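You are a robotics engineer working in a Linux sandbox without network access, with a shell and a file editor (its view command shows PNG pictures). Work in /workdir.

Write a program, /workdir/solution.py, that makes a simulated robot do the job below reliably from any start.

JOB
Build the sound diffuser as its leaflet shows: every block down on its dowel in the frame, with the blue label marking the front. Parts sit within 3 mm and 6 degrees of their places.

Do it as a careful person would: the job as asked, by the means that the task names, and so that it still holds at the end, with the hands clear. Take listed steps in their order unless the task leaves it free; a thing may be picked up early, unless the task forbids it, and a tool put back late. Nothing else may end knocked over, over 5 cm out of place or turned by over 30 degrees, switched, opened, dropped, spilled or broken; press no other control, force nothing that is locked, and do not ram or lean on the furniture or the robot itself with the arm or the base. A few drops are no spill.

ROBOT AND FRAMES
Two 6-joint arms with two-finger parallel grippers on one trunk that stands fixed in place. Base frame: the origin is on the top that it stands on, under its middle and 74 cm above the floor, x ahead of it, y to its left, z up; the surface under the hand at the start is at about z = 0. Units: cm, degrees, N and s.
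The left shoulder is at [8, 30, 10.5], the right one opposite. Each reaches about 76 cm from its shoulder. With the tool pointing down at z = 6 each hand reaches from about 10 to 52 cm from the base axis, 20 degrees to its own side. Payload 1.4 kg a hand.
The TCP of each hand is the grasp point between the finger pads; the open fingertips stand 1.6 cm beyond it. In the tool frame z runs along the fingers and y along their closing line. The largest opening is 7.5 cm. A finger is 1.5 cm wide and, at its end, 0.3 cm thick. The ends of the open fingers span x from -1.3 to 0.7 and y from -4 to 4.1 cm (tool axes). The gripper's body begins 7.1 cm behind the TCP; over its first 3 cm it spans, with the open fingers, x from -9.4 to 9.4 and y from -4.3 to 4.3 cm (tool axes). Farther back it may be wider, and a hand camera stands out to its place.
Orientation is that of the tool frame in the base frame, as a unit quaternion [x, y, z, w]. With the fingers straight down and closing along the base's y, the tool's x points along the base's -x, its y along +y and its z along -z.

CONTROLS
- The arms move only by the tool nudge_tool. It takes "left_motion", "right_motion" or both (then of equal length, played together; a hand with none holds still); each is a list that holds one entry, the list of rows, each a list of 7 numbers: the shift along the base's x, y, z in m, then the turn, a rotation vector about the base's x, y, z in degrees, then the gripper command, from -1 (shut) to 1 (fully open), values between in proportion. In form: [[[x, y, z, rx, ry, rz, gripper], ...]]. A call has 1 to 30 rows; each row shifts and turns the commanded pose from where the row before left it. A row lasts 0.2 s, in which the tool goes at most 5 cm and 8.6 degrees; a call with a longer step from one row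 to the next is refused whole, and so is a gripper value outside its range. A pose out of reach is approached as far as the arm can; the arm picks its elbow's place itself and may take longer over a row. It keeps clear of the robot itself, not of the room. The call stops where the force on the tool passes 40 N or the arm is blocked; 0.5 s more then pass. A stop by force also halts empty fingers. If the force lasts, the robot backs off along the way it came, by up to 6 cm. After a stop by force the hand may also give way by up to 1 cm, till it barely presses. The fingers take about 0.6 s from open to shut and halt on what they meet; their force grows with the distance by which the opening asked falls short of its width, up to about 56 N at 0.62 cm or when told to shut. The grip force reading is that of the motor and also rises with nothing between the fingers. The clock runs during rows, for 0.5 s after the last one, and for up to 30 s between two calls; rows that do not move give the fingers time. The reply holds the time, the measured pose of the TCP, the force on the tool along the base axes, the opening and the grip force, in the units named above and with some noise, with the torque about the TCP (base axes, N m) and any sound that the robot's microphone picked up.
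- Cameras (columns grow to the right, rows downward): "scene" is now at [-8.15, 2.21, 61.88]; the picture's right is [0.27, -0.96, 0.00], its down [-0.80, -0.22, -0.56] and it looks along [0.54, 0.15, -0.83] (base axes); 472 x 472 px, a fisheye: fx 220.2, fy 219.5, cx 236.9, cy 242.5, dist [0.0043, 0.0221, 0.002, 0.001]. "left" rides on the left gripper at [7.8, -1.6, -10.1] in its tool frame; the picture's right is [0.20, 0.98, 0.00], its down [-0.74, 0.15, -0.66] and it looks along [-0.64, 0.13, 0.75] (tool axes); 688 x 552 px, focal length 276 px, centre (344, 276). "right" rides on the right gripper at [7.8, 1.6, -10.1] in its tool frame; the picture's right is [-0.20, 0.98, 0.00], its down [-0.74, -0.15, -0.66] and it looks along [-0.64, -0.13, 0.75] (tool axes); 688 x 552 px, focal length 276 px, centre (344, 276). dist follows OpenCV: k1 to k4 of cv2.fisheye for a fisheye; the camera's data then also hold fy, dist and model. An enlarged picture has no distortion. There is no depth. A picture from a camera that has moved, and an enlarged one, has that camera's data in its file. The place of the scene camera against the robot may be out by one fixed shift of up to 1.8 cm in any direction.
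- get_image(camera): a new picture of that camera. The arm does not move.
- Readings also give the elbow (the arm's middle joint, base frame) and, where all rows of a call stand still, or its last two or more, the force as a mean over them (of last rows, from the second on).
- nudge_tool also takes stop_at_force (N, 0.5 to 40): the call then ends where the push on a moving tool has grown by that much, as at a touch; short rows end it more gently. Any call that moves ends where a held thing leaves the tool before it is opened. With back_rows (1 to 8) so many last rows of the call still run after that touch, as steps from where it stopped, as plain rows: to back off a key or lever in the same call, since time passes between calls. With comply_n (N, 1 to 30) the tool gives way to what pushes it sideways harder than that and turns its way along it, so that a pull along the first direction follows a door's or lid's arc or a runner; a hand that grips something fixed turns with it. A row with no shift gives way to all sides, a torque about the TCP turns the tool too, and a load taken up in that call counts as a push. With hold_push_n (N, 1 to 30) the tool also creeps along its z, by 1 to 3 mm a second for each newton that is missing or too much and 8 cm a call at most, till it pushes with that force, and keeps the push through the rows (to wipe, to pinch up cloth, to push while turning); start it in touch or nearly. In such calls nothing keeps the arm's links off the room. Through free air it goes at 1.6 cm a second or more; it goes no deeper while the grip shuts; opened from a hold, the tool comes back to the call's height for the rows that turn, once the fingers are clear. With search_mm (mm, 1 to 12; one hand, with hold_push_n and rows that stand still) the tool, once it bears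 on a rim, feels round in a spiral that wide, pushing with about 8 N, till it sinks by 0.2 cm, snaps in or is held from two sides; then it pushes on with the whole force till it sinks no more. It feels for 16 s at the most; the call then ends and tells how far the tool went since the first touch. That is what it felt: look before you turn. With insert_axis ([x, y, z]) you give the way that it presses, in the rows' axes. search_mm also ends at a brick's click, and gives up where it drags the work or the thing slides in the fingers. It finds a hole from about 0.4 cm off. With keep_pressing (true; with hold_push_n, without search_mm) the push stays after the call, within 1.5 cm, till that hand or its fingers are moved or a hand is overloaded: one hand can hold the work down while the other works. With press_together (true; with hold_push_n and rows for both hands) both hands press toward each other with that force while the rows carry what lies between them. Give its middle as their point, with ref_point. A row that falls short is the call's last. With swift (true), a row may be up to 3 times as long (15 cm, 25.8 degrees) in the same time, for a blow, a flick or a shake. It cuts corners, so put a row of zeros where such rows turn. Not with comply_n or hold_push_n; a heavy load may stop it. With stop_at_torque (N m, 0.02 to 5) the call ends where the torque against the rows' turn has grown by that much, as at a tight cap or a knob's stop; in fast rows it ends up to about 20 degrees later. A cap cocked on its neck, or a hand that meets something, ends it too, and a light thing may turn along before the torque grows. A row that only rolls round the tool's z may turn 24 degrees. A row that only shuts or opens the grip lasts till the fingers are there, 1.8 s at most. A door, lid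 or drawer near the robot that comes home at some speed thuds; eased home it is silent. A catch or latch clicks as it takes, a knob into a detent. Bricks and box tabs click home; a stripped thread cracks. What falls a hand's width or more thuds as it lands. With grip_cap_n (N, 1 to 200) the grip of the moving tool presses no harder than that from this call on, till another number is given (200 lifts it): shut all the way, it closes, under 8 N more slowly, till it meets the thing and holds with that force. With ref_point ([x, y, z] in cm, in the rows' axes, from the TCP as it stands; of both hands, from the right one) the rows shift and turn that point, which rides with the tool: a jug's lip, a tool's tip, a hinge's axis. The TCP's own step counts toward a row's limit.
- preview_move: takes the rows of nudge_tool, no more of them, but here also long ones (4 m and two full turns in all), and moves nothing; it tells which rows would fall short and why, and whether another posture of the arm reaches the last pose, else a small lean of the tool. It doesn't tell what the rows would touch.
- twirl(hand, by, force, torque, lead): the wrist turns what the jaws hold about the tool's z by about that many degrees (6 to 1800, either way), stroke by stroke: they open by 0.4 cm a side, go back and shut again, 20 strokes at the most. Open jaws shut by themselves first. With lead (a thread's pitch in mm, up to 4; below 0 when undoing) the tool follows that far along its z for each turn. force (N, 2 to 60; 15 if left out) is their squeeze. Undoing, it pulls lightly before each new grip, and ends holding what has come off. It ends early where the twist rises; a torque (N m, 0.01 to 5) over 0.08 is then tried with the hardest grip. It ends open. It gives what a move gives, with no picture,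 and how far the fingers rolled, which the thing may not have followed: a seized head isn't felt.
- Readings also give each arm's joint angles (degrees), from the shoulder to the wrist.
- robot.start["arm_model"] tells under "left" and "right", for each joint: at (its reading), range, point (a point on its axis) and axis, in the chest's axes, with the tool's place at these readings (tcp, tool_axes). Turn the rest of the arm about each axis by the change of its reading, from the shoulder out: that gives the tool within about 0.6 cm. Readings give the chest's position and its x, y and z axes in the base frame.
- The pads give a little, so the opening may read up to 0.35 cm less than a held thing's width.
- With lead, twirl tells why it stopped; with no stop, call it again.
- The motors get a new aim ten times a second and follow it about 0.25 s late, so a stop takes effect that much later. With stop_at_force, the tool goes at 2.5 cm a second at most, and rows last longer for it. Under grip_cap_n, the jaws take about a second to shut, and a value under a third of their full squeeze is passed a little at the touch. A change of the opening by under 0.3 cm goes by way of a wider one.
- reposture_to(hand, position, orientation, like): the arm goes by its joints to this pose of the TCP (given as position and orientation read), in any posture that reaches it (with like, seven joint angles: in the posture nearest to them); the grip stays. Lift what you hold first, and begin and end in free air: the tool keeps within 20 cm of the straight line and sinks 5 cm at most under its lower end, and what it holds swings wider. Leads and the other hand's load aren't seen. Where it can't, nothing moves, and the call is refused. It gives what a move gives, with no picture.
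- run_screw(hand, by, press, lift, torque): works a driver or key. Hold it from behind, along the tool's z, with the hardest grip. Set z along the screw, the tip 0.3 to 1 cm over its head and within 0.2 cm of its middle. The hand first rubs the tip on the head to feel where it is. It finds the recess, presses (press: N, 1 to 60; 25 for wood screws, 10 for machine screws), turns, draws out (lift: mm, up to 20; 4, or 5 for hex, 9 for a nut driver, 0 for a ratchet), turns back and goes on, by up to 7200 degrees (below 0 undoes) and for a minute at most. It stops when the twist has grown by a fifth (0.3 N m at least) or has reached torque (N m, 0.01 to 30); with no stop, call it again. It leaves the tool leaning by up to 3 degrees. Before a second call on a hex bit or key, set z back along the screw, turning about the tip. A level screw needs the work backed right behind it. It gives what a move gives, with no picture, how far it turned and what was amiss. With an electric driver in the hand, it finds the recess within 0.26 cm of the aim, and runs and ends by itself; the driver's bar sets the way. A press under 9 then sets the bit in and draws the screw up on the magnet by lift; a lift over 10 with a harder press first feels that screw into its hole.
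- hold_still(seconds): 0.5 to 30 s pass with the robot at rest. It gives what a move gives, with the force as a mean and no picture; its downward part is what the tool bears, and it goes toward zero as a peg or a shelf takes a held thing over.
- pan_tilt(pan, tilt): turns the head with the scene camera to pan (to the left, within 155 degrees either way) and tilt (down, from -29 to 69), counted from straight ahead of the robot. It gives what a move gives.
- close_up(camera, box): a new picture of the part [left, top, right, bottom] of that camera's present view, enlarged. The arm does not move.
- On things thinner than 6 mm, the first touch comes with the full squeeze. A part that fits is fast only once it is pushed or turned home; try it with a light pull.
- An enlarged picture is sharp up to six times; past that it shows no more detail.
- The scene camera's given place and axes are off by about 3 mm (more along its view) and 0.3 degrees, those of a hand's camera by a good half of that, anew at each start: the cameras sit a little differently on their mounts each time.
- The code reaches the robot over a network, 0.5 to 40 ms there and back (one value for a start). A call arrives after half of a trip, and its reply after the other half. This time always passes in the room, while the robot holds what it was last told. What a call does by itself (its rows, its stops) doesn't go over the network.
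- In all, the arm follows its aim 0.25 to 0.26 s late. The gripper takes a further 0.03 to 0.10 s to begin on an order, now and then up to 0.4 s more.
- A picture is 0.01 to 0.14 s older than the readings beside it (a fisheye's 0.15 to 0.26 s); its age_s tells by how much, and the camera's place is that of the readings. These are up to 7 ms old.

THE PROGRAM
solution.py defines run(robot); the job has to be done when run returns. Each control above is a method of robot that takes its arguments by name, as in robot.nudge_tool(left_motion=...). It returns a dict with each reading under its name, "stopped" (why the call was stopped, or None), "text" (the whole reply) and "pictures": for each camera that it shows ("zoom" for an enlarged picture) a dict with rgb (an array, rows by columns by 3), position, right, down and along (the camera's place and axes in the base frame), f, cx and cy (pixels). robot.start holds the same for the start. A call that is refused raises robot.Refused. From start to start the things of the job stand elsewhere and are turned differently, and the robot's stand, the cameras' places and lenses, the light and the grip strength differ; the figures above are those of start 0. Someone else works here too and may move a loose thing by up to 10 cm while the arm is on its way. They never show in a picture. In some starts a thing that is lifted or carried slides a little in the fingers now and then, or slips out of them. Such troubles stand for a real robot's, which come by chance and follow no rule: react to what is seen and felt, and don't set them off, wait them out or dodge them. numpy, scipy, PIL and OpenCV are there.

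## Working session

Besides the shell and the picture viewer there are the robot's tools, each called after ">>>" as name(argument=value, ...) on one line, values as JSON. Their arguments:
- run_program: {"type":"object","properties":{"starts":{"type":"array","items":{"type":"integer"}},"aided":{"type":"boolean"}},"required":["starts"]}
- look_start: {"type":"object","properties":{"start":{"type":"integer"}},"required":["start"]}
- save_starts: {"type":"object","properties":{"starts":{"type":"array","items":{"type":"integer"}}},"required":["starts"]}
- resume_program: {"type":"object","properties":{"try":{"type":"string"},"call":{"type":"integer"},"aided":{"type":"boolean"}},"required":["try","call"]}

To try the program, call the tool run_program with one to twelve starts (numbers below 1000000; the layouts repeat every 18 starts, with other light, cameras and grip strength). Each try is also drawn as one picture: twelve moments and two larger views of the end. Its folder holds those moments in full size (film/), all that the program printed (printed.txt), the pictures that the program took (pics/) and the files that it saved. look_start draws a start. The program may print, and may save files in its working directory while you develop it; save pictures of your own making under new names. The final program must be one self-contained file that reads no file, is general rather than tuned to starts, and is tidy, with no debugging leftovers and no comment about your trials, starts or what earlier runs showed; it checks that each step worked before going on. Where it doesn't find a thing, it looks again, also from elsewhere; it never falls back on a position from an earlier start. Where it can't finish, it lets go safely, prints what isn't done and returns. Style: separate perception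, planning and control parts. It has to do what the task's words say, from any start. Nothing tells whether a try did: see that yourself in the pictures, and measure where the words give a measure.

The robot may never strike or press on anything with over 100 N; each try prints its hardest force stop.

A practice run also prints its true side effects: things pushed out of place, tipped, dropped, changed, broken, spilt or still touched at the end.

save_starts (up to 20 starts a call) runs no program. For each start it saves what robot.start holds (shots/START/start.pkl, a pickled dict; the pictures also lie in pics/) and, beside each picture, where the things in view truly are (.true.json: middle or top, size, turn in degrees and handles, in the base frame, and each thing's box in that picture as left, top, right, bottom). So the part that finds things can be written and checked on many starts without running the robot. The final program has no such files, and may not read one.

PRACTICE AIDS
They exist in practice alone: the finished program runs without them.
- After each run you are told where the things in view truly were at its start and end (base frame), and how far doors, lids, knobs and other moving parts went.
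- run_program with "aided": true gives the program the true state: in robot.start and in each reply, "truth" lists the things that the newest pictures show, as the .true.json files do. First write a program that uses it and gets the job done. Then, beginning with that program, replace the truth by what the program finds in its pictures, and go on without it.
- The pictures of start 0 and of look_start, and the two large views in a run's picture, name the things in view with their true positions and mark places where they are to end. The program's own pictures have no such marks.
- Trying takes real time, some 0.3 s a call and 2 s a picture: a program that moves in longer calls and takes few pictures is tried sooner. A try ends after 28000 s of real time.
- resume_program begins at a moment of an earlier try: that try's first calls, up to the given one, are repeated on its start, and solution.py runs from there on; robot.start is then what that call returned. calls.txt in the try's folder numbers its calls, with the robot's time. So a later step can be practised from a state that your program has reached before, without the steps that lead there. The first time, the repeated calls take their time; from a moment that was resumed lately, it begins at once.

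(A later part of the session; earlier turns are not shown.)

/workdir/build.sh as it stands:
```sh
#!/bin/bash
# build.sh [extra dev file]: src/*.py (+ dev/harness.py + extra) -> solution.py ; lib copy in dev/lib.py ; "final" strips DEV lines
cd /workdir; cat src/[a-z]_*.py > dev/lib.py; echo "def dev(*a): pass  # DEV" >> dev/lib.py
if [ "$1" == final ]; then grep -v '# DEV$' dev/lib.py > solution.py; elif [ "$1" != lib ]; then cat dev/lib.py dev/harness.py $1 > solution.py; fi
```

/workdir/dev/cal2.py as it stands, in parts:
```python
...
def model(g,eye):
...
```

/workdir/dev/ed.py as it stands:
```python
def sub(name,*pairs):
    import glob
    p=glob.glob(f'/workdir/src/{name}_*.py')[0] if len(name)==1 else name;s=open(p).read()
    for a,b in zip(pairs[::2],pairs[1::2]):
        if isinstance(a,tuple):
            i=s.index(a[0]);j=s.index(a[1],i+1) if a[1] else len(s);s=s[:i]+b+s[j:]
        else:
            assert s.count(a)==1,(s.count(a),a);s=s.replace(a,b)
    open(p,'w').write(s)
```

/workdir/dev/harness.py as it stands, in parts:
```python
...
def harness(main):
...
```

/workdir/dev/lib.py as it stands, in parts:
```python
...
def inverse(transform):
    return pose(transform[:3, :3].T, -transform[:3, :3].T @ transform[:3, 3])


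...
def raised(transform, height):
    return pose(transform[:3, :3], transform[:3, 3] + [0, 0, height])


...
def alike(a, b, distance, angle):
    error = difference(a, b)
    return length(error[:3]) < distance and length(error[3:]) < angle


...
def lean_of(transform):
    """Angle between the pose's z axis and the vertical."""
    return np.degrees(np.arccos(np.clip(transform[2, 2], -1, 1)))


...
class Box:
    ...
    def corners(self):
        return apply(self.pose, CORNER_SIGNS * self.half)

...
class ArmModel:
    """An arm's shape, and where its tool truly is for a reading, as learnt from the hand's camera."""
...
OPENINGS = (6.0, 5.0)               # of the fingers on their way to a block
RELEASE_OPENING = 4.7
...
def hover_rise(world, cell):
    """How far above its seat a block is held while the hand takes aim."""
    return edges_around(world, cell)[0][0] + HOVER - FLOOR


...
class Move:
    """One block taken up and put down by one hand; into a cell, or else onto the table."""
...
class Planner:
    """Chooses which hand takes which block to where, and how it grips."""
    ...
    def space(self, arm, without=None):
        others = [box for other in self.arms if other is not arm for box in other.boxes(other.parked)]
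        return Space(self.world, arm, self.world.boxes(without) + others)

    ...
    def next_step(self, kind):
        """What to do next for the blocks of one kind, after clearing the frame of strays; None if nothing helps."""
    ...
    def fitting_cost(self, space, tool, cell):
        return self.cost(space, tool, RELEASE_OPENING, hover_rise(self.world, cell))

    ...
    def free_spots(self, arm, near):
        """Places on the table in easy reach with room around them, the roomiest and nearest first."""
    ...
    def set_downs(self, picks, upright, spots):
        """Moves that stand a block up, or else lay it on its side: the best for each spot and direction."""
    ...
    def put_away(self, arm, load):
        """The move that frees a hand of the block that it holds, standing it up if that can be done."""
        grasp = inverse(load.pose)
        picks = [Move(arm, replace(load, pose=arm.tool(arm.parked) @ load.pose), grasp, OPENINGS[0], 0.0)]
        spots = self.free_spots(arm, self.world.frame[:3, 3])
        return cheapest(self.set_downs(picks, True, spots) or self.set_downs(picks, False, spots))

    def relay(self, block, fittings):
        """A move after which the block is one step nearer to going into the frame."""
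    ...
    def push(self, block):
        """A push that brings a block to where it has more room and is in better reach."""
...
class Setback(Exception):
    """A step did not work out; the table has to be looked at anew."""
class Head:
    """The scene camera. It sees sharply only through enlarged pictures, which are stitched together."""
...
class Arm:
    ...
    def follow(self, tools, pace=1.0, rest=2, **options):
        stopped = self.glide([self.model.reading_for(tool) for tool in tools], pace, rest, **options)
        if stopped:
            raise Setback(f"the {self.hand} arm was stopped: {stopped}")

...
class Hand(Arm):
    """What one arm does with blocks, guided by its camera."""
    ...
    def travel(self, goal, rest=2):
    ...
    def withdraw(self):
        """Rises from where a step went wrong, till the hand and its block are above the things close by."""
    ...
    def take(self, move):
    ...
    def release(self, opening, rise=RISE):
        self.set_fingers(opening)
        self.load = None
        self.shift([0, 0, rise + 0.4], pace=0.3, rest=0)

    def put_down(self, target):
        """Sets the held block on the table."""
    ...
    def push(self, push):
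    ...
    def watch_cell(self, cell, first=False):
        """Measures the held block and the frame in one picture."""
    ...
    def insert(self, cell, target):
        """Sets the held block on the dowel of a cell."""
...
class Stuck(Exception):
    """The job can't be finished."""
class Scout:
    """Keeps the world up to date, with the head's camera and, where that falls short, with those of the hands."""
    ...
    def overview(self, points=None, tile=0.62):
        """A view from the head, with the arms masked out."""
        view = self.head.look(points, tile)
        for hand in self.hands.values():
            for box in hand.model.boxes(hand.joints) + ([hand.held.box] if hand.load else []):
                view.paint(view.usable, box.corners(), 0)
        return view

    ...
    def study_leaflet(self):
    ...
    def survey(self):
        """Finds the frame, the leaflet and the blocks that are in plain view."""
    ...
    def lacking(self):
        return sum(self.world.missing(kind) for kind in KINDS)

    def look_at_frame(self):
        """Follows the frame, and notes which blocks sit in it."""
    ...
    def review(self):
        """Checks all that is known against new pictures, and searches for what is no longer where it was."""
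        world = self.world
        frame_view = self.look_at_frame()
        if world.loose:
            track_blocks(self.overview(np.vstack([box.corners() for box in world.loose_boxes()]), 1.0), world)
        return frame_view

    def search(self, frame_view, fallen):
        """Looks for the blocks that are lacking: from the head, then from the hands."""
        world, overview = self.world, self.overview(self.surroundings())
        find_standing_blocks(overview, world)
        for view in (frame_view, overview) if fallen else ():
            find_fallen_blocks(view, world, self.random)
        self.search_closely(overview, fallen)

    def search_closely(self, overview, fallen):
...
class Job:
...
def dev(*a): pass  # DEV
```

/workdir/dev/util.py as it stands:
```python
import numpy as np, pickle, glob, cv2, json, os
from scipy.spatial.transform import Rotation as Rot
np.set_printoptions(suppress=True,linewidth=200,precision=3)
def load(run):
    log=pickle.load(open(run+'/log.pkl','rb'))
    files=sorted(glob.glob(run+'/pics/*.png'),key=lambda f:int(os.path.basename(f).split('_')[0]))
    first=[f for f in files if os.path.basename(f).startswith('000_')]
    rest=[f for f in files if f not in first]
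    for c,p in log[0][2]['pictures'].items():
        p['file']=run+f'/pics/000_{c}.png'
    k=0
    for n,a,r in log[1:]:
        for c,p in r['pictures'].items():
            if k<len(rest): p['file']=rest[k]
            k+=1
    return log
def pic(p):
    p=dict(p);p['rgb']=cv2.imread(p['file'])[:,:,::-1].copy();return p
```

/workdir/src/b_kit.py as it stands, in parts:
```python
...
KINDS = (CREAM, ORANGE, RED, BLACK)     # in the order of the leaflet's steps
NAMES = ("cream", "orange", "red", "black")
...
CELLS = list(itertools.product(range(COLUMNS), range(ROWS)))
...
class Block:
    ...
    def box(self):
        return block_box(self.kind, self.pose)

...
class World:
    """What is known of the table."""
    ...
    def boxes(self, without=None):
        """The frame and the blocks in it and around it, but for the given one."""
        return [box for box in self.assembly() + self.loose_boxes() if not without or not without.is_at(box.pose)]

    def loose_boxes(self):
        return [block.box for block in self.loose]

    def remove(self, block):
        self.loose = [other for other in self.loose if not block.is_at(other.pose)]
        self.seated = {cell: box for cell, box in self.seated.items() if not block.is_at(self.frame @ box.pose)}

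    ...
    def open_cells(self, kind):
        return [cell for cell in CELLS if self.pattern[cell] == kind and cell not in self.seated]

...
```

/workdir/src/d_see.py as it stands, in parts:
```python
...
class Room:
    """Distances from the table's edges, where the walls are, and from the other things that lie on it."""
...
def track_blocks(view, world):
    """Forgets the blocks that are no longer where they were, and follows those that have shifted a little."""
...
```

View /workdir/runs/013_start18/film.png

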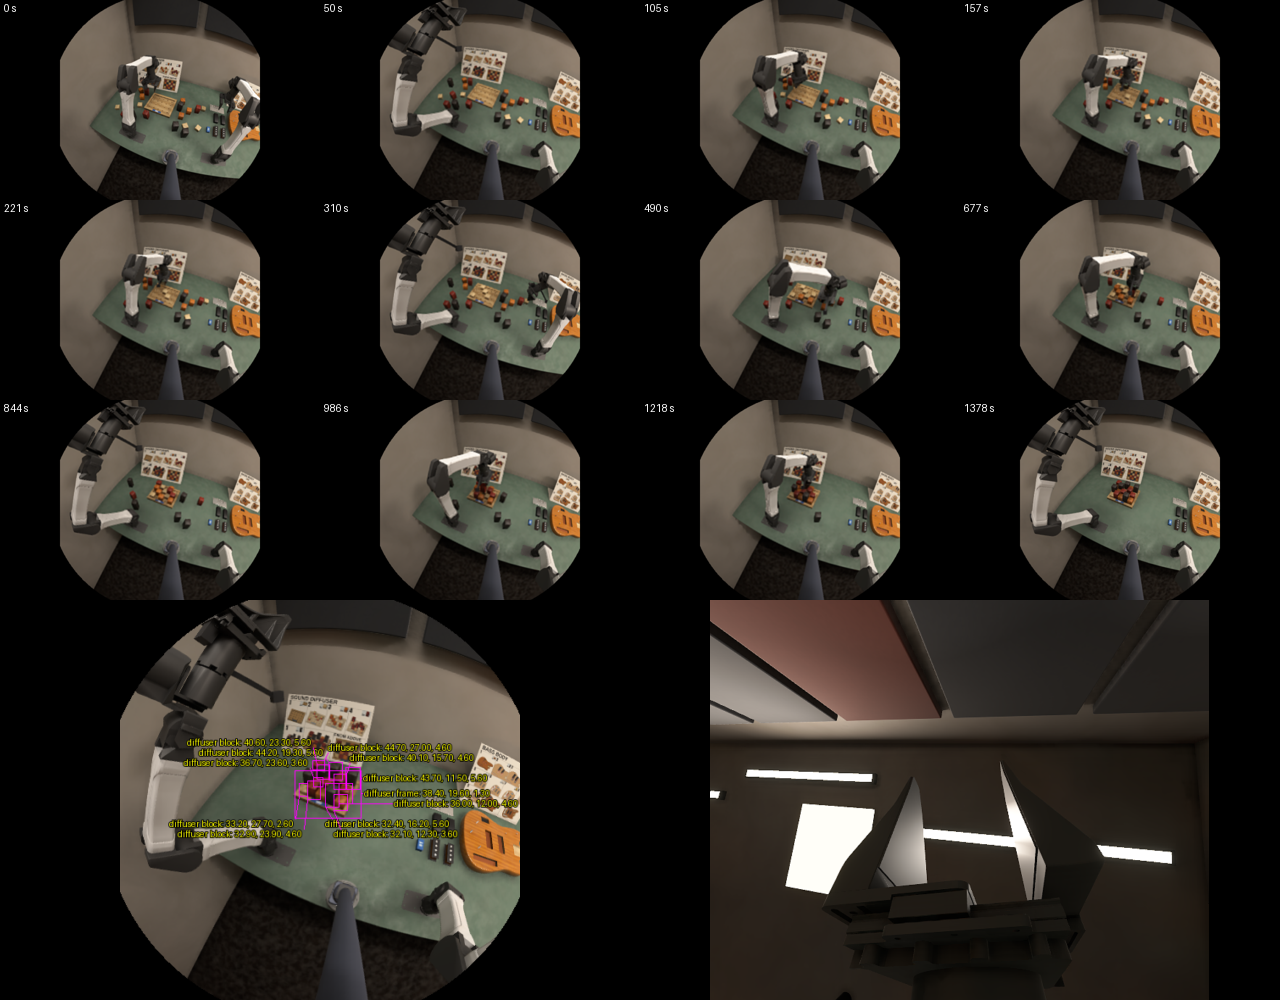

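```bash
cd /workdir; grep -vE '^[0-9]+  +(sink|held|frame|FOOT)' runs/013_start18/dev.txt | grep -vE ' (closed|cal|frame|at) ' | cut -c1-150
```

```text
18 blocks 20 [39.05 19.68] -93.60300822600546 [0.61 0.68 0.74]
42 STEP Move left cream [22.36 53.83  1.4 ] 0 (3, 1) cost 2.1 tilt 10 z 2.6
45 aim 0.91 [-0.08 -0.    0.21  1.09  0.64  0.24]
45 hole 0 0.5 None
77 STEP Move left cream [31.84 35.97  1.39] 0 (2, 2) cost 2.2 tilt 10 z 2.6
80 aim 0.78 [ 0.04  0.39  0.13  0.71 -0.87  0.22]
80 hole 0 0.1 None
118 STEP Move left cream [ 26.64 -13.41   1.39] 0 (1, 3) cost 2.9 tilt 15 z 2.6
121 aim 0.77 [ 0.05 -0.29  0.18 -0.31 -0.15  0.41]
121 hole 0 0.4 None
167 STEP Move left cream [25.43 -3.63  1.39] 0 (0, 0) cost 6.2 tilt 0 z 2.9
170 aim 0.9 [-0.05 -0.53  0.13 -0.45  0.27  0.09]
170 hole 0 0.2 None
201 STEP Move right cream [ 46.52 -16.13   1.4 ] 0 (4, 2) cost 7.9 tilt 30 z 2.5
204 aim 0.93 [-0.25  0.17 -0.28  0.4  -0.47  0.87]
204 hole 0 0.6 None
246 STEP Move left orange [40.32 38.    2.4 ] 0 (2, 0) cost 1.9 tilt 15 z 4.1
248 aim 0.9 [-0.13  0.15 -0.07  0.33  0.18 -1.15]
248 hole 1 0.3 None
285 STEP Move left orange [47.12 42.96  2.43] 0 (4, 0) cost 2.1 tilt 10 z 4.1
288 aim 0.92 [-0.14  0.12 -0.14  0.44  0.07  1.29]
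288 hole 1 0.4 None
322 STEP Move left orange [32.39  1.2   2.38] 0 (0, 2) cost 2.3 tilt 20 z 4.1
324 aim 0.92 [-0.04 -0.29  0.03  0.18  0.33  2.09]
324 hole 1 1.3 None
358 STEP Move left orange [47.31  3.15  2.39] 0 (3, 3) cost 2.6 tilt 20 z 4.1
361 aim 0.93 [ 0.03 -0.15 -0.17  0.02  0.32  1.38]
361 hole 1 0.5 None
397 STEP Move left orange [39.02 -3.76  2.38] 0 (1, 1) cost 3.3 tilt 15 z 4.9
400 aim 0.92 [ 0.13 -0.12  0.02 -0.27  0.11  0.85]
400 hole 1 0.3 None
442 STEP Move left red [16.95 41.71  3.39] 0 (4, 1) cost 1.5 tilt 15 z 6.1
445 aim 0.91 [-0.1  -0.1   0.15  0.83  0.56  0.66]
445 hole 2 0.5 None
484 STEP Move left red [24.   26.03  3.39] 0 (0, 3) cost 1.7 tilt 15 z 6.1
486 aim 0.94 [ 0.16  0.09  0.11  0.41 -0.08  1.26]
486 hole 2 0.6 None
526 STEP Move left red [46.85 36.58  3.38] 0 (3, 2) cost 2.4 tilt 15 z 6.1
528 aim 0.94 [-0.1   0.12 -0.16  0.23  0.32  0.93]
528 hole 2 1.1 None
577 STEP Move left red [26.85 42.26  3.39] 0 (1, 0) cost 3.4 tilt 10 z 6.9
580 aim 0.94 [-0.1  -0.03  0.05  0.49  0.39  0.13]
580 hole 2 0.6 None
625 STEP Move right red [ 42.61 -10.56   3.39] 0 None cost 1.4 tilt 16 z 6.1
628 aim 0.94 [-0.16 -0.18 -0.3  -0.64  0.36  1.91]
628 hole 2 -0.0 None
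655 STEP Move left red [38.  -6.   3.4] 0 (2, 1) cost 4.4 tilt 20 z 6.9
658 aim 0.92 [ 0.1  -0.35  0.06 -0.36  0.35 -0.32]
658 hole 2 0.6 None
712 STEP Move left black [38.34 52.84  4.38] 0 (0, 1) cost 1.7 tilt 20 z 8.1
714 aim 0.86 [-0.31  0.19  0.02  0.68  0.51 -0.52]
714 hole 3 1.0 None
766 STEP Move left black [18.76 -4.05  4.37] 0 (3, 0) cost 1.8 tilt 20 z 8.0
768 aim 0.95 [-0.01 -0.35  0.23 -0.27  0.79 -0.42]
768 hole 3 0.3 None
814 seat (2, 0) 0.55 [-0.04  0.38]
815 STEP Move left black [39.58  3.91  4.38] 0 (2, 3) cost 2.1 tilt 20 z 8.1
817 aim 0.92 [ 0.04 -0.19 -0.07 -0.25  0.46 -1.21]
817 hole 3 0.5 None
860 seat (2, 0) 0.55 [-0.04  0.43]
861 STEP Move left black [21.44  3.22  4.39] 0 (4, 3) cost 2.0 tilt 20 z 8.1
863 aim 0.93 [ 0.05 -0.29  0.12 -0.04  0.71  0.91]
863 hole 3 0.3 None
917 seat (2, 0) 0.55 [-0.04  0.48]
918 STEP Move left black [19.02 34.77  4.38] 0 (1, 2) cost 3.7 tilt 20 z 8.0
920 aim 0.88 [ 0.03 -0.3   0.07  0.16  0.52 -0.47]
920 hole 3 0.6 None
968 seat (2, 0) 0.55 [-0.04  0.51]
968 real time 1587 cpu 64
```

```bash
cd /workdir && python3 dev/show.py runs/013_start18 3 0.9 -n 968 40 41; awk '$1>=766 && $1<=812' runs/013_start18/dev.txt | grep -v ' frame ' | cut -c1-150; ls -l --time-style=full-iso runs/007_start*/log.pkl runs/006_start*/log.pkl | cut -c42-60 | tr '\n' ' '; python3 - <<'E'
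import pickle,collections
L=pickle.load(open('/workdir/runs/013_start18/log.pkl','rb'))
print(collections.Counter((n,k.get('camera')) for n,k,r in L))
E
```

```text
766 STEP Move left black [18.76 -4.05  4.37] 0 (3, 0) cost 1.8 tilt 20 z 8.0
768 aim 0.95 [-0.01 -0.35  0.23 -0.27  0.79 -0.42]
768 hole 3 0.3 None
773 at 0.87 [0.19 0.1  0.11 0.23 0.2  0.26] [0.21 0.04 0.15 0.42 0.45 0.01]
777 closed 3.7
780   held 0.84 [-0.02  0.03  0.02  0.2  -0.05 -0.12] 0.83 [-0.03  0.03  0.03  0.31 -0.04 -0.11]
780   FOOT [-0.33 -0.45  9.83 -0.04  0.36 -0.72] [ 1.97 -1.71  1.07]
782   held 0.85 [ 0.03 -0.02 -0.06  0.29 -0.   -0.02] 0.85 [ 0.04 -0.03 -0.07  0.45  0.01  0.31]
782   FOOT [-0.04 -0.07  9.22  0.38 -0.19 -0.46] [-0.3   0.4   0.93]
784   held 0.81 [-0.01  0.    0.   -0.09  0.03  0.07] 0.84 [-0.01  0.    0.01 -0.19 -0.06  0.18]
784   FOOT [-0.03 -0.05  8.56  0.23 -0.03 -0.45] [ 0.98 -0.4   0.91]
785     sink [ 1.2 -0.4  0.6] [ 0.42 -0.28 -0.45]
786     sink [ 0.8 -0.4  1.1] [ 0.41 -0.21 -0.45]
787     sink [ 1.3 -0.6  0.5] [ 0.43 -0.19 -0.32]
788     sink [ 1.3 -0.6  0.2] [ 0.5  -0.22 -0.25]
790   held 0.95 [ 0.01  0.    0.01 -0.14  0.    0.08] 0.95 [ 0.01  0.    0.01 -0.17 -0.    0.07]
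790   FOOT [-0.01  0.02  6.35  0.03  0.19 -0.5 ] [ 1.36 -0.9   0.59]
791     sink [ 1.7 -1.7  1. ] [ 0.46 -0.23 -0.29]
792     sink [ 1.   0.  -0.8] [ 0.47 -0.21 -0.33]
793     sink [ 1.6 -0.7  0.6] [ 0.48 -0.2  -0.32]
795   held 0.89 [ 0.01 -0.   -0.01 -0.13 -0.11  0.06] 0.89 [ 0.01 -0.   -0.01 -0.19 -0.14  0.04]
795   FOOT [-0.05 -0.08  4.22  0.06  0.44 -0.44] [ 2.9  -1.02  0.56]
796     sink [ 1.9 -1.3 -0.1] [ 0.47 -0.2  -0.31]
797     sink [ 1.1 -0.8 -0.2] [ 0.47 -0.22 -0.31]
798     sink [ 2.1 -1.   0.7] [ 0.47 -0.2  -0.35]
800   held 0.92 [ 0.01 -0.   -0.    0.03 -0.11  0.08] 0.92 [ 0.01 -0.   -0.    0.04 -0.14  0.16]
800   FOOT [ 0.02  0.06  2.94  0.6   0.22 -0.53] [-0.17  0.24  1.08]
801     sink [-0.2  0.4  0.7] [ 0.5  -0.19 -0.4 ]
802     sink [ 0.2 -1.   0.1] [ 0.46 -0.24 -0.42]
803     sink [ 0.4 -0.5  0.8] [ 0.47 -0.22 -0.45]
804     sink [0.4 0.1 1.4] [ 0.45 -0.21 -0.41]
805     sink [-0.1  0.3  0.9] [ 0.47 -0.17 -0.49]
806     sink [0.6 0.2 0.8] [ 0.45 -0.2  -0.46]
807     sink [0.3 0.2 1. ] [ 0.42 -0.18 -0.45]
808     sink [ 2.3 -1.   8.1] [ 0.46 -0.2  -0.53]
810   held 0.81 [-0.    0.01 -0.01 -0.12  0.01  0.1 ] 0.8 [-0.02  0.01  0.   -0.29 -0.47  0.06]
810   FOOT [ 0.01  0.06  1.18  0.53  0.35 -0.63] [-2.9  2.1  1.1]
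 11:21:03.314695477  11:21:05.036261839  11:20:56.614949145 Counter({('nudge_tool', None): 703, ('close_up', 'left'): 161, ('close_up', 'scene'): 61, ('get_image', 'left'): 23, ('close_up', 'right'): 11, ('get_image', 'right'): 5, ('pan_tilt', None): 2, ('hold_still', None): 2, ('start', None): 1})ls: cannot access 'runs/007_start*/log.pkl': No such file or directory
```

View /workdir/v/a.png

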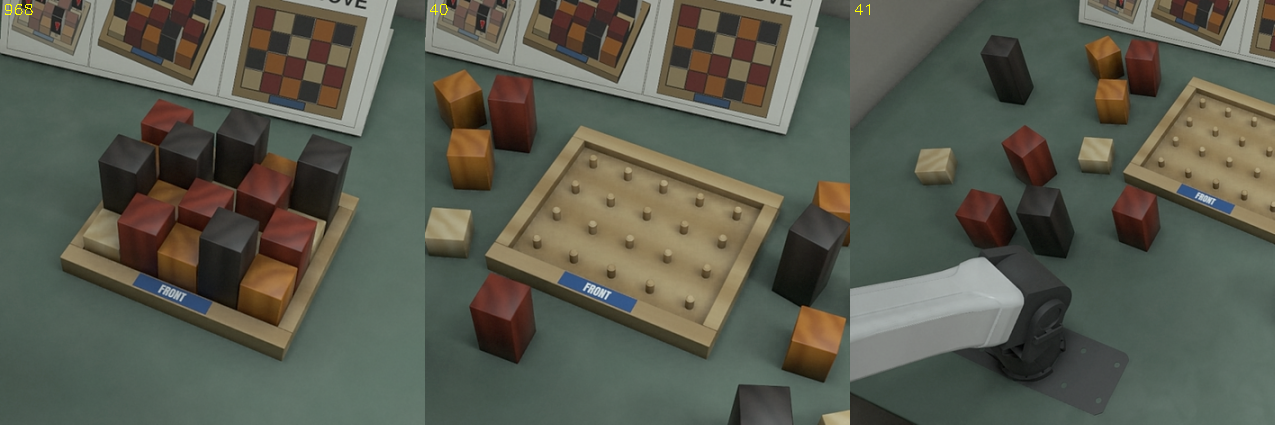

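```bash
cd /workdir && PYTHONPATH=dev python3 - <<'E'
from ed import sub
sub('g','''            self.command = self.reading
''','''            if not alike(self.command, self.reading, 1.5, 4):
                self.command = self.reading
''','''    def insert(self, cell, target):
        """Sets the held block on the dowel of a cell."""
        rise, self.frame = hover_rise(self.world, cell), self.world.frame
        self.travel(raised(target @ inverse(self.load.pose), rise))
        self.watch_cell(cell, first=True)
''','''    def insert(self, move):
        """Sets the held block on the dowel of its cell."""
        cell, self.frame = move.cell, self.world.frame
        self.travel(raised(move.target @ inverse(self.load.pose), hover_rise(self.world, cell)))
        self.watch_cell(cell, first=True)
        tool = move.target @ inverse(self.load.pose)
        if not alike(tool, move.target @ move.grasp, 0.5, 4):
            if self.planner.fitting_cost(self.planner.space(self.model), tool, cell) is None:
                raise Setback("the block has slid too far in the fingers")
''','''        self.frame = None       # the frame''','''        self.source = None      # where that block was taken from
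        self.frame = None       # the frame''','''        self.world.remove(move.block)
        self.load =''','''        self.world.remove(move.block)
        self.source = move.block.middle
        self.load =''')
sub('e',('    def put_away(','    def relay('),'''    def put_away(self, arm, block, tool, source):
        """The move that frees a hand of the block that it holds, best at the place where it was taken from."""
        picks = [Move(arm, block, inverse(block.pose) @ tool, OPENINGS[0], 0.0)]
        for upright, spots in itertools.product((True, False), ([source[:2]], self.free_spots(arm, source))):
            moves = self.set_downs(picks, upright, spots)
            if moves and (moves[0].cost < 5 or len(spots) > 1):
                return moves[0]
        return None

''')
sub('h',('class Job:',None),'''class Job:
    MAX_STEPS = 90

    def __init__(self, robot):
        arms = [ArmModel(robot.start, hand) for hand in ("left", "right")]
        self.world = World(np.array([arm.base for arm in arms]))
        self.planner = Planner(self.world, arms)
        self.hands = {arm: Hand(robot, arm, self.planner) for arm in arms}
        self.scout = Scout(Head(robot), self.hands, self.planner)

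    def attempt(self, action, *arguments):
        """Returns what the action returns; after a setback None, with the hands withdrawn."""
        try:
            return action(*arguments)
        except Setback as setback:
            print(f"Looking again: {setback}.")
            dev('SETBACK', setback)  # DEV
            for hand in self.hands.values():
                hand.withdraw()
            return None

    def park(self):
        for hand in self.hands.values():
            hand.park()

    def free_hands(self):
        for arm, hand in self.hands.items():
            if hand.load:
                move = self.planner.put_away(arm, hand.held, hand.tool, hand.source)
                if move is None:
                    raise Stuck("there is no place to put a block down")
                self.carry_out(move)

    def prepare(self):
        for hand in self.hands.values():
            hand.follow([hand.model.tool(joints) for joints in np.linspace(hand.joints, hand.model.parked, 30)], rest=0)
        view = self.scout.survey()
        for hand in self.hands.values():
            self.attempt(hand.calibrate)
            self.attempt(hand.park)
        self.scout.study_leaflet()
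        self.attempt(self.scout.search_closely, view, False)
        self.world.room = Room(view, self.world.boxes() + [self.world.leaflet.box])

    def carry_out(self, step):
        hand, tool = self.hands[step.arm], step.start if isinstance(step, Push) else step.block.pose @ step.grasp
        dev('STEP', type(step).__name__, hand.hand, NAMES[step.block.kind], step.block.middle, round(lean_of(step.block.pose)), getattr(step, 'cell', 0), 'cost', round(step.cost, 1), 'tilt', round(180 - lean_of(tool)), 'z', tool[2, 3].round(1))  # DEV
        try:
            if isinstance(step, Push):
                hand.push(step)
                return
            if not hand.load:
                hand.take(step)
            tool = step.target @ step.grasp
            if step.cell:
                hand.insert(step)
            else:
                hand.put_down(step.target)
        except Setback:
            self.planner.setbacks.append((step.arm, tool))
            raise

    def advance(self):
        """Looks at the table and takes one step. Returns whether it saw the diffuser complete."""
        self.free_hands()
        self.park()
        self.scout.review()
        self.park()
        kind = next((kind for kind in KINDS if self.world.open_cells(kind)), None)
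        if kind is None:
            return True
        step = self.planner.next_step(kind)
        if step is None:
            self.scout.start_afresh()
            self.park()
            step = self.planner.next_step(kind)
        if step is None:
            raise Stuck(f"no further {NAMES[kind]} block can be found and gripped")
        self.carry_out(step)
        return False

    def build(self):
        self.prepare()
        if not any(self.attempt(self.advance) for _ in range(self.MAX_STEPS)):
            raise Stuck("too many steps went wrong")

    def give_up(self, reason):
        """Lets go of what the hands hold, on whatever is below them, and tells what isn't done."""
        for hand in self.hands.values():
            if hand.load:
                self.attempt(hand.sink, hand.tool[2, 3])
                hand.release(RELEASE_OPENING)
        if self.world.room:
            self.attempt(self.park)
        print(f"Not done: {reason}; {len(CELLS) - len(self.world.seated)} of the blocks are not in the frame.")


def run(robot):
    job = Job(robot)
    try:
        job.build()
    except (Stuck, Setback, robot.Refused) as reason:
        job.give_up(reason)
    else:
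        print("The diffuser is complete.")
''',('    def review(self)','    def search(self'),'''    def review(self):
        """Checks all that is known against new pictures, and searches for what is no longer where it was."""
        world, frame_view = self.world, self.look_at_frame()
        if world.loose:
            track_blocks(self.overview(np.vstack([box.corners() for box in world.loose_boxes()]), 1.0), world)
        if self.lacking() > self.unfound:
            self.search(frame_view)

    def start_afresh(self):
        self.world.loose = []
        self.search(self.look_at_frame())

''','''    def search(self, frame_view, fallen):''','''    def search(self, frame_view):''','''(frame_view, overview) if fallen else ():''','''(frame_view, overview):''',
'self.search_closely(overview, fallen)','self.search_closely(overview, True)','''            if not self.lacking():
                break
''','''            if not self.lacking():
                break
        self.unfound = self.lacking()
''','''        self.random = np.random.default_rng(0)
''','''        self.random = np.random.default_rng(0)
        self.unfound = 0        # blocks that the last search did not find
''')
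E
cat > dev/main.py <<'E'
run=harness(run)
E
cat > dev/sum.sh <<'E'
#!/bin/bash
# short digest of runs
for r in "$@"; do echo "== $r steps $(grep -c STEP $r/dev.txt) stuck $(grep -c STUCK $r/dev.txt) minaim $(awk '$2=="aim"{print $3}' $r/dev.txt | sort -n | head -2 | xargs) maxhole $(awk '$2=="hole"&&$4!="None"{print $4}' $r/dev.txt | sort -n | tail -2 | xargs) $(tail -1 $r/dev.txt)"
grep -E 'blocks|SETBACK|ODD|lost|fallen|search|Push|Error|None cost' $r/dev.txt | cut -c1-170 | head -${N:-14}; done
E
chmod +x dev/sum.sh; ./build.sh dev/main.py; python3 -c "import solution"
```

```text
(no output)
```

>>> run_program(starts=[20,24,29,35,13,21], aided=true)

```text
start 20: the program ran to its end; ended at 1660 s after 1094 calls; force stops 0; side effects: none; picture: runs/014_start20/film.png
truly, at the start (base frame, cm): diffuser frame middle [36.4, 9.9, 1.3], turned -96.0 degrees; diffuser block middle [50.2, 28.6, 3.4], turned -115.0 degrees; diffuser block middle [25.6, 45.2, 1.4], turned -70.0 degrees; diffuser block middle [41.0, -7.8, 4.4], turned -66.0 degrees; diffuser block middle [47.8, -9.2, 2.4], turned -90.0 degrees; diffuser block middle [14.4, -10.6, 4.4], turned -126.0 degrees; diffuser block middle [38.2, -14.7, 2.4], turned -96.0 degrees; diffuser block middle [20.1, 0.6, 4.4], turned 88.0 degrees; diffuser block middle [25.7, -13.0, 1.4], turned -68.0 degrees; diffuser block middle [30.4, 26.1, 3.4], turned -100.0 degrees; diffuser block middle [35.3, 35.5, 1.4], turned 162.0 degrees; diffuser block middle [19.0, 16.8, 4.4], turned -76.0 degrees; diffuser block middle [48.2, 35.9, 2.4], turned 159.0 degrees; diffuser block middle [14.7, 32.3, 3.4], turned -65.0 degrees; diffuser block middle [18.8, -20.0, 1.4], turned -115.0 degrees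; diffuser block middle [23.3, 36.0, 3.4], turned -68.0 degrees
truly, at the end (base frame, cm): diffuser frame middle [36.4, 10.0, 1.3], turned -96.0 degrees; diffuser block middle [33.7, 2.5, 4.6], turned -95.0 degrees; diffuser block middle [34.1, 6.3, 2.6], turned 85.0 degrees; diffuser block middle [41.4, 1.7, 5.6], turned -6.0 degrees; diffuser block middle [34.8, 14.0, 3.6], turned 85.0 degrees; diffuser block middle [42.1, 9.4, 5.6], turned -6.0 degrees; diffuser block middle [29.8, 2.8, 3.6], turned -95.0 degrees; diffuser block middle [38.7, 13.6, 5.6], turned 175.0 degrees; diffuser block middle [38.3, 9.8, 2.6], turned -6.0 degrees; diffuser block middle [37.9, 6.0, 4.6], turned -95.0 degrees; diffuser block middle [42.5, 13.2, 2.6], turned 174.0 degrees; diffuser block middle [30.3, 6.7, 5.6], turned -96.0 degrees; diffuser block middle [39.0, 17.5, 3.6], turned 85.0 degrees; diffuser block middle [34.4, 10.2, 4.6], turned -5.0 degrees; diffuser block middle [31.3, 18.2, 2.6], turned 175.0 degrees; diffuser block middle [42.9, 17.1, 4.6], turned -5.0 degrees
Looking again: the block is not where it was.
Looking again: the block is not down on its dowel.
The diffuser is complete.

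start 24: the program ran to its end; ended at 1420 s after 939 calls; force stops 0; side effects: none; picture: runs/014_start24/film.png
truly, at the start (base frame, cm): diffuser frame middle [38.9, 38.3, 1.3], turned -82.0 degrees; diffuser block middle [50.2, 55.2, 3.4], turned -103.0 degrees; diffuser block middle [13.3, 59.2, 1.4], turned -63.0 degrees; diffuser block middle [39.7, 21.8, 4.4], turned -80.0 degrees; diffuser block middle [49.8, 22.1, 2.4], turned -65.0 degrees; diffuser block middle [21.2, 14.1, 4.4], turned -71.0 degrees; diffuser block middle [39.8, 11.8, 2.4], turned -93.0 degrees; diffuser block middle [29.6, 17.1, 1.4], turned -106.0 degrees; diffuser block middle [21.3, 53.1, 3.4], turned -91.0 degrees; diffuser block middle [31.9, 61.6, 1.4], turned -34.0 degrees; diffuser block middle [13.6, 47.8, 4.4], turned -32.0 degrees; diffuser block middle [47.6, 62.6, 2.4], turned -91.0 degrees; diffuser block middle [24.3, 59.2, 3.4], turned -63.0 degrees; diffuser block middle [24.9, 3.4, 1.4], turned -104.0 degrees; diffuser block middle [30.9, 68.3, 3.4], turned 118.0 degrees; diffuser block middle [34.7, 4.0, 1.4], turned -109.0 degrees
truly, at the end (base frame, cm): diffuser frame middle [38.9, 38.3, 1.3], turned -82.0 degrees; diffuser block middle [37.0, 38.1, 4.6], turned -82.0 degrees; diffuser block middle [37.5, 34.2, 2.6], turned -172.0 degrees; diffuser block middle [44.7, 39.1, 5.6], turned -82.0 degrees; diffuser block middle [34.2, 30.0, 3.6], turned 8.0 degrees; diffuser block middle [33.7, 33.8, 5.6], turned 8.0 degrees; diffuser block middle [33.2, 37.6, 3.6], turned 8.0 degrees; diffuser block middle [40.3, 42.4, 5.6], turned -172.0 degrees; diffuser block middle [41.8, 31.0, 2.6], turned -172.0 degrees; diffuser block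 middle [38.0, 30.4, 4.6], turned -172.0 degrees; diffuser block middle [32.1, 45.2, 2.6], turned 8.0 degrees; diffuser block middle [36.0, 45.7, 5.6], turned -172.0 degrees; diffuser block middle [36.5, 41.8, 3.6], turned -82.0 degrees; diffuser block middle [41.3, 34.8, 4.6], turned -82.0 degrees; diffuser block middle [44.1, 42.9, 2.6], turned 7.0 degrees; diffuser block middle [43.6, 46.7, 4.6], turned 98.0 degrees
Looking again: the right arm has no free way.
Looking again: the right arm has no free way.
Looking again: the block is not where it was.
The diffuser is complete.

start 29: the program ran to its end; ended at 1376 s after 946 calls; force stops 0; side effects: none; picture: runs/014_start29/film.png
truly, at the start (base frame, cm): diffuser frame middle [33.8, 8.3, 1.3], turned -9.0 degrees; diffuser block middle [50.6, 22.2, 3.4], turned -98.0 degrees; diffuser block middle [33.1, 38.3, 1.4], turned 113.0 degrees; diffuser block middle [41.7, -8.7, 4.4], turned -107.0 degrees; diffuser block middle [49.1, -10.3, 2.4], turned -100.0 degrees; diffuser block middle [16.5, -10.1, 4.4], turned -51.0 degrees; diffuser block middle [40.8, -21.0, 2.4], turned 24.0 degrees; diffuser block middle [17.3, 1.4, 4.4], turned -91.0 degrees; diffuser block middle [32.4, -16.1, 1.4], turned -120.0 degrees; diffuser block middle [28.9, 28.1, 3.4], turned -92.0 degrees; diffuser block middle [42.9, 32.5, 1.4], turned -83.0 degrees; diffuser block middle [17.3, 25.3, 4.4], turned -83.0 degrees; diffuser block middle [50.5, 29.6, 2.4], turned -121.0 degrees; diffuser block middle [21.9, -16.9, 1.4], turned -137.0 degrees; diffuser block middle [26.5, 34.5, 3.4], turned -89.0 degrees; diffuser block middle [39.3, -27.8, 1.4], turned -173.0 degrees
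truly, at the end (base frame, cm): diffuser frame middle [33.7, 8.3, 1.3], turned -9.0 degrees; diffuser block middle [27.1, 15.2, 4.6], turned 172.0 degrees; diffuser block middle [41.7, -8.7, 4.4], turned -107.0 degrees; diffuser block middle [29.6, 7.0, 3.6], turned -9.0 degrees; diffuser block middle [16.5, -10.1, 4.4], turned -51.0 degrees; diffuser block middle [32.9, 2.6, 3.6], turned 171.0 degrees; diffuser block middle [17.3, 1.4, 4.4], turned -91.0 degrees; diffuser block middle [37.2, 5.8, 2.6], turned -102.0 degrees; diffuser block middle [29.1, 3.2, 4.6], turned 81.0 degrees; diffuser block middle [30.8, 14.7, 2.6], turned 81.0 degrees; diffuser block middle [37.0, 25.9, 4.4], turned 0.0 degrees; diffuser block middle [40.4, 1.3, 3.6], turned 171.0 degrees; diffuser block middle [15.0, 32.8, 3.4], turned -56.0 degrees; diffuser block middle [25.2, 3.8, 2.6], turned -100.0 degrees; diffuser block middle [37.9, 9.6, 4.6], turned 82.0 degrees; diffuser block middle [34.0, 10.3, 2.6], turned -9.0 degrees
Looking again: the block is not down on its dowel.
Looking again: the block is not where it was.
Looking again: the block is not where it was.
Looking again: the block is not where it was.
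Looking again: the block is not between the fingers.
Looking again: the block lies otherwise than it seemed.
Not done: no further red block can be found and gripped; 6 of the blocks are not in the frame.

start 35: the program ran to its end; ended at 426 s after 261 calls; force stops 0; side effects: none; picture: runs/014_start35/film.png
truly, at the start (base frame, cm): diffuser frame middle [32.9, 1.5, 1.3], turned -170.0 degrees; diffuser block middle [47.0, 19.1, 3.4], turned -134.0 degrees; diffuser block middle [38.1, 33.4, 1.4], turned -143.0 degrees; diffuser block middle [38.2, -13.3, 4.4], turned -92.0 degrees; diffuser block middle [48.0, -14.5, 2.4], turned -81.0 degrees; diffuser block middle [21.0, -25.3, 4.4], turned -106.0 degrees; diffuser block middle [43.2, -25.6, 2.4], turned 151.0 degrees; diffuser block middle [15.0, -11.0, 4.4], turned -99.0 degrees; diffuser block middle [32.1, -20.4, 1.4], turned -119.0 degrees; diffuser block middle [30.6, 16.9, 3.4], turned -102.0 degrees; diffuser block middle [40.7, 25.8, 1.4], turned 154.0 degrees; diffuser block middle [24.8, 19.3, 4.4], turned -89.0 degrees; diffuser block middle [50.2, 27.7, 2.4], turned 63.0 degrees; diffuser block middle [15.2, 11.8, 3.4], turned -66.0 degrees; diffuser block middle [13.8, -27.3, 1.4], turned -91.0 degrees; diffuser block middle [31.8, 23.5, 3.4], turned -98.0 degrees
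truly, at the end (base frame, cm): diffuser frame middle [32.9, 1.5, 1.3], turned -170.0 degrees; diffuser block middle [47.0, 19.1, 3.4], turned -134.0 degrees; diffuser block middle [28.7, 2.7, 2.6], turned -80.0 degrees; diffuser block middle [38.2, -13.3, 4.4], turned -92.0 degrees; diffuser block middle [48.0, -14.5, 2.4], turned -81.0 degrees; diffuser block middle [13.5, -0.5, 4.4], turned -1.0 degrees; diffuser block middle [43.2, -25.6, 2.4], turned 151.0 degrees; diffuser block middle [23.5, 29.8, 4.4], turned -30.0 degrees; diffuser block middle [25.6, -1.8, 2.6], turned -170.0 degrees; diffuser block middle [30.6, 16.9, 3.4], turned -102.0 degrees; diffuser block middle [33.2, -0.4, 2.6], turned 10.0 degrees; diffuser block middle [24.8, 19.3, 4.4], turned -89.0 degrees; diffuser block middle [50.2, 27.7, 2.4], turned 63.0 degrees; diffuser block middle [15.2, 11.8, 3.4], turned -66.0 degrees; diffuser block middle [13.8, -27.3, 1.4], turned -91.0 degrees; diffuser block middle [31.8, 23.5, 3.4], turned -98.0 degrees
Not done: no further cream block can be found and gripped; 16 of the blocks are not in the frame.

start 13: the program ran to its end; ended at 1462 s after 1034 calls; force stops 0; side effects: none; picture: runs/014_start13/film.png
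truly, at the start (base frame, cm): diffuser frame middle [38.3, 19.1, 1.3], turned -14.0 degrees; diffuser block middle [49.1, 37.5, 3.4], turned -76.0 degrees; diffuser block middle [22.5, 54.7, 1.4], turned -146.0 degrees; diffuser block middle [38.7, 1.3, 4.4], turned -86.0 degrees; diffuser block middle [46.9, 0.6, 2.4], turned -111.0 degrees; diffuser block middle [18.1, -5.9, 4.4], turned -52.0 degrees; diffuser block middle [46.6, -7.2, 2.4], turned -83.0 degrees; diffuser block middle [20.0, 4.5, 4.4], turned -120.0 degrees; diffuser block middle [26.7, -3.8, 1.4], turned -88.0 degrees; diffuser block middle [25.4, 35.2, 3.4], turned -105.0 degrees; diffuser block middle [34.7, 48.4, 1.4], turned -63.0 degrees; diffuser block middle [17.8, 31.8, 4.4], turned 109.0 degrees; diffuser block middle [52.7, 44.9, 2.4], turned -143.0 degrees; diffuser block middle [14.4, 38.4, 3.4], turned -93.0 degrees; diffuser block middle [18.9, -12.5, 1.4], turned -101.0 degrees; diffuser block middle [34.0, 41.6, 3.4], turned -110.0 degrees
truly, at the end (base frame, cm): diffuser frame middle [38.3, 19.1, 1.3], turned -14.0 degrees; diffuser block middle [37.9, 17.2, 4.6], turned -104.0 degrees; diffuser block middle [35.9, 25.6, 2.6], turned 166.0 degrees; diffuser block middle [47.2, 22.8, 5.6], turned -103.0 degrees; diffuser block middle [34.0, 18.1, 3.6], turned -103.0 degrees; diffuser block middle [35.0, 21.8, 5.6], turned -14.0 degrees; diffuser block middle [44.4, 11.6, 3.6], turned 166.0 degrees; diffuser block middle [30.4, 19.1, 5.6], turned -104.0 degrees; diffuser block middle [46.2, 19.1, 2.6], turned -103.0 degrees; diffuser block middle [42.5, 20.0, 4.6], turned 166.0 degrees; diffuser block middle [38.7, 20.9, 2.6], turned 166.0 degrees; diffuser block middle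 [39.6, 24.7, 5.6], turned 166.0 degrees; diffuser block middle [31.2, 22.8, 3.6], turned 167.0 degrees; diffuser block middle [33.2, 14.4, 4.6], turned 166.0 degrees; diffuser block middle [29.4, 15.3, 2.6], turned -104.0 degrees; diffuser block middle [32.2, 26.5, 4.6], turned -103.0 degrees
Looking again: the block is not down on its dowel.
The diffuser is complete.

start 21: the program ran to its end; ended at 1415 s after 980 calls; force stops 0; side effects: none; picture: runs/014_start21/film.png
truly, at the start (base frame, cm): diffuser frame middle [40.1, 9.9, 1.3], turned 166.0 degrees; diffuser block middle [48.4, 25.5, 3.4], turned -174.0 degrees; diffuser block middle [39.0, -7.8, 4.4], turned -90.0 degrees; diffuser block middle [48.9, -6.9, 2.4], turned 150.0 degrees; diffuser block middle [24.3, -16.2, 4.4], turned -72.0 degrees; diffuser block middle [39.4, -17.9, 2.4], turned -62.0 degrees; diffuser block middle [24.6, -9.5, 4.4], turned -96.0 degrees; diffuser block middle [30.9, -15.7, 1.4], turned -108.0 degrees; diffuser block middle [32.5, 27.5, 3.4], turned -71.0 degrees; diffuser block middle [35.9, 34.2, 1.4], turned 154.0 degrees; diffuser block middle [16.2, 17.2, 4.4], turned 76.0 degrees; diffuser block middle [53.2, 32.3, 2.4], turned -57.0 degrees; diffuser block middle [21.0, 32.6, 3.4], turned -85.0 degrees; diffuser block middle [15.7, -18.9, 1.4], turned -99.0 degrees; diffuser block middle [26.9, 34.4, 3.4], turned -77.0 degrees; diffuser block middle [25.5, -25.0, 1.4], turned -97.0 degrees
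truly, at the end (base frame, cm): diffuser frame middle [40.1, 9.9, 1.3], turned 166.0 degrees; diffuser block middle [33.1, 13.7, 4.6], turned 168.0 degrees; diffuser block middle [32.1, 10.0, 2.6], turned 166.0 degrees; diffuser block middle [43.3, 7.1, 5.6], turned -13.0 degrees; diffuser block middle [47.1, 6.1, 3.6], turned 166.0 degrees; diffuser block middle [48.0, 9.9, 5.6], turned -14.0 degrees; diffuser block middle [34.9, 5.3, 3.6], turned -14.0 degrees; diffuser block middle [37.8, 16.5, 5.6], turned -13.0 degrees; diffuser block middle [42.4, 3.4, 2.6], turned 76.0 degrees; diffuser block middle [35.9, 9.0, 4.6], turned -105.0 degrees; diffuser block middle [36.8, 12.8, 2.6], turned -14.0 degrees; diffuser block middle [38.6, 4.3, 5.6], turned 76.0 degrees; diffuser block middle [34.0, 17.4, 3.6], turned -103.0 degrees; diffuser block middle [45.2, 14.6, 4.6], turned 166.0 degrees; diffuser block middle [49.0, 13.6, 2.6], turned 167.0 degrees; diffuser block middle [40.5, 11.8, 4.6], turned -103.0 degrees
Looking again: the block lies otherwise than it seemed.
Looking again: the block is not where it was.
The diffuser is complete.
```

```bash
cd /workdir; N=30 dev/sum.sh runs/014_*
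```

```text
== runs/014_start13 steps 23 stuck 0 minaim 0.81 0.85 maxhole 0.9 1.6 1034 real time 1818 cpu 65
18 blocks 20 [38.73 19.41] -13.981343125448605 [0.68 0.7  0.75]
396 SETBACK the block is not down on its dowel
398 STEP Move left orange [45.13 11.65 12.42] 1 None cost 2.2 tilt 36 z 13.9
948 STEP Move left black [18.27 32.3   4.39] 0 None cost 2.4 tilt 16 z 8.0
== runs/014_start20 steps 27 stuck 3 minaim 0.0 0.68 maxhole 0.8 1.5 1094 real time 1987 cpu 78
18 blocks 19 [35.7   9.67] -95.43583993632227 [0.66 0.71 0.72]
41 hand search 1
45 hand search 1
49 hand search 1
52 hand search 0
197 STEP Move right cream [ 18.26 -20.28   1.39] 0 None cost 2.4 tilt 0 z 2.1
257 SETBACK the block is not where it was
462 SETBACK the block is not down on its dowel
464 STEP Move right orange [34.13 14.2  10.11] 1 None cost 2.7 tilt 32 z 12.5
482 STEP Move right orange [46.92 -9.22  2.39] 0 None cost 2.2 tilt 8 z 4.1
753 STEP Push left red [13.92 32.05  3.46] 0 0 cost 7.5 tilt 27 z 2.4
765 STEP Move left red [16.04 28.49  3.44] 0 None cost 1.5 tilt 8 z 6.1
== runs/014_start21 steps 23 stuck 0 minaim 0.33 0.76 maxhole 2.0 2.0 980 real time 1688 cpu 66
18 blocks 20 [40.94  9.59] 166.12450252228837 [0.69 0.73 0.73]
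108 SETBACK the block lies otherwise than it seemed
150 STEP Move right cream [ 31.88 -16.08   1.4 ] 0 None cost 1.8 tilt 0 z 2.1
213 STEP Move left cream [ 16.41 -19.71   2.04] 179 None cost 7.3 tilt 48 z 2.5
216 SETBACK the block is not where it was
== runs/014_start24 steps 23 stuck 0 minaim 0.0 0.73 maxhole 1.0 1.2 939 real time 1807 cpu 67
18 blocks 19 [37.92 37.87] -82.39200882433018 [0.67 0.72 0.72]
27 SETBACK the right arm has no free way
33 hand search 1
36 hand search 1
39 hand search 1
41 hand search 1
42 SETBACK the right arm has no free way
276 SETBACK the block is not where it was
849 STEP Push left black [13.67 34.17  4.4 ] 0 0 cost 8.6 tilt 27 z 2.4
862 STEP Move left black [15.8  30.98  4.34] 0 None cost 2.4 tilt 8 z 8.0
== runs/014_start29 steps 25 stuck 0 minaim 0.0 0.07 maxhole 0.7 8.3 946 real time 1723 cpu 109
18 blocks 19 [33.1   8.49] -9.193970747658694 [0.64 0.68 0.71]
41 hand search 1
43 hand search 1
46 hand search 0
588 SETBACK the block is not down on its dowel
590 STEP Move left red [28.9   3.37 11.75] 3 None cost 0.5 tilt 12 z 14.8
609 lost 2 [28.3  28.39  3.4 ] 0.1
615 fallen [(1, [32.7, 2.6, 5.0], 27, 0.85), (1, [32.7, 2.7, 4.9], 27, 0.85), (1, [32.7, 2.7, 4.9], 27, 0.84), (1, [32.7, 2.7, 4.8], 27, 0.84)]
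615 fallen [(2, [28.3, 27.6, 4.0], 19, 0.64), (2, [28.2, 27.6, 4.0], 19, 0.64), (2, [30.3, 29.7, 1.8], 89, 0.62), (2, [28.4, 27.6, 3.9], 19, 0.62)]
615 STEP Move right orange [32.66  2.64  4.96] 27 None cost 2.0 tilt 8 z 6.9
640 lost 2 [28.26 27.58  3.99] 0.35
646 fallen [(2, [28.3, 27.6, 4.0], 19, 0.64), (2, [28.2, 27.6, 4.1], 19, 0.64), (2, [28.3, 27.6, 4.0], 19, 0.64), (2, [28.3, 27.6, 4.0], 19, 0.64)]
693 lost 2 [28.25 27.58  3.98] 0.35
699 fallen [(2, [28.2, 27.5, 4.1], 19, 0.64), (2, [28.3, 27.6, 3.9], 19, 0.64), (2, [28.3, 27.6, 4.0], 19, 0.64), (2, [28.3, 27.6, 4.0], 19, 0.64)]
701 SETBACK the block is not where it was
706 lost 2 [28.19 27.54  4.09] 0.36
712 fallen [(2, [28.3, 27.6, 3.9], 19, 0.64), (2, [28.3, 27.6, 3.9], 19, 0.64), (2, [28.2, 27.6, 4.1], 19, 0.64), (2, [28.2, 27.5, 4.1], 19, 0.64)]
769 lost 2 [28.33 27.62  3.9 ] 0.35
775 fallen [(2, [28.2, 27.5, 4.1], 19, 0.64), (2, [28.2, 27.5, 4.1], 19, 0.64), (2, [28.2, 27.6, 4.0], 19, 0.64), (2, [28.2, 27.6, 4.1], 19, 0.64)]
775 STEP Move left red [28.19 27.53  4.11] 19 None cost 0.9 tilt 18 z 6.9
777 SETBACK the block is not where it was
788 fallen [(2, [28.2, 27.5, 4.1], 19, 0.64), (2, [30.3, 29.6, 1.9], 89, 0.62), (2, [28.9, 27.7, 3.9], 19, 0.44), (2, [28.2, 27.3, 4.0], 34, 0.31)]
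788 STEP Move left red [28.22 27.54  4.09] 19 None cost 0.9 tilt 23 z 6.7
790 SETBACK the block is not where it was
801 fallen [(2, [28.2, 27.6, 4.0], 19, 0.64), (2, [28.3, 27.6, 4.0], 19, 0.64), (2, [28.2, 27.6, 4.0], 19, 0.64), (2, [28.2, 27.6, 4.0], 19, 0.64)]
801 STEP Move left red [28.25 27.57  4.02] 19 None cost 1.2 tilt 12 z 6.8
810 SETBACK the block is not between the fingers
822 fallen [(2, [30.1, 27.3, 1.7], 90, 0.79), (2, [30.0, 27.2, 1.9], 90, 0.79), (2, [30.0, 27.2, 2.0], 90, 0.79), (2, [30.0, 27.2, 2.0], 90, 0.79)]
822 STEP Move left red [30.13 27.27  1.73] 90 None cost 4.4 tilt 56 z 3.5
824 SETBACK the block lies otherwise than it seemed
== runs/014_start35 steps 7 stuck 0 minaim 0.82 0.86 maxhole 0.8 1.7 261 real time 522 cpu 35
10 blocks 20 [33.42  1.74] -169.71656267009465 [0.67 0.72 0.75]
175 STEP Move right black [ 21.8  -25.14   4.38] 0 None cost 1.5 tilt 8 z 8.1
198 STEP Move left black [ 15.61 -10.84   4.39] 0 None cost 1.5 tilt 16 z 8.1
225 STEP Move left orange [ 25.26 -13.78   2.38] 0 None cost 1.8 tilt 24 z 4.0
```

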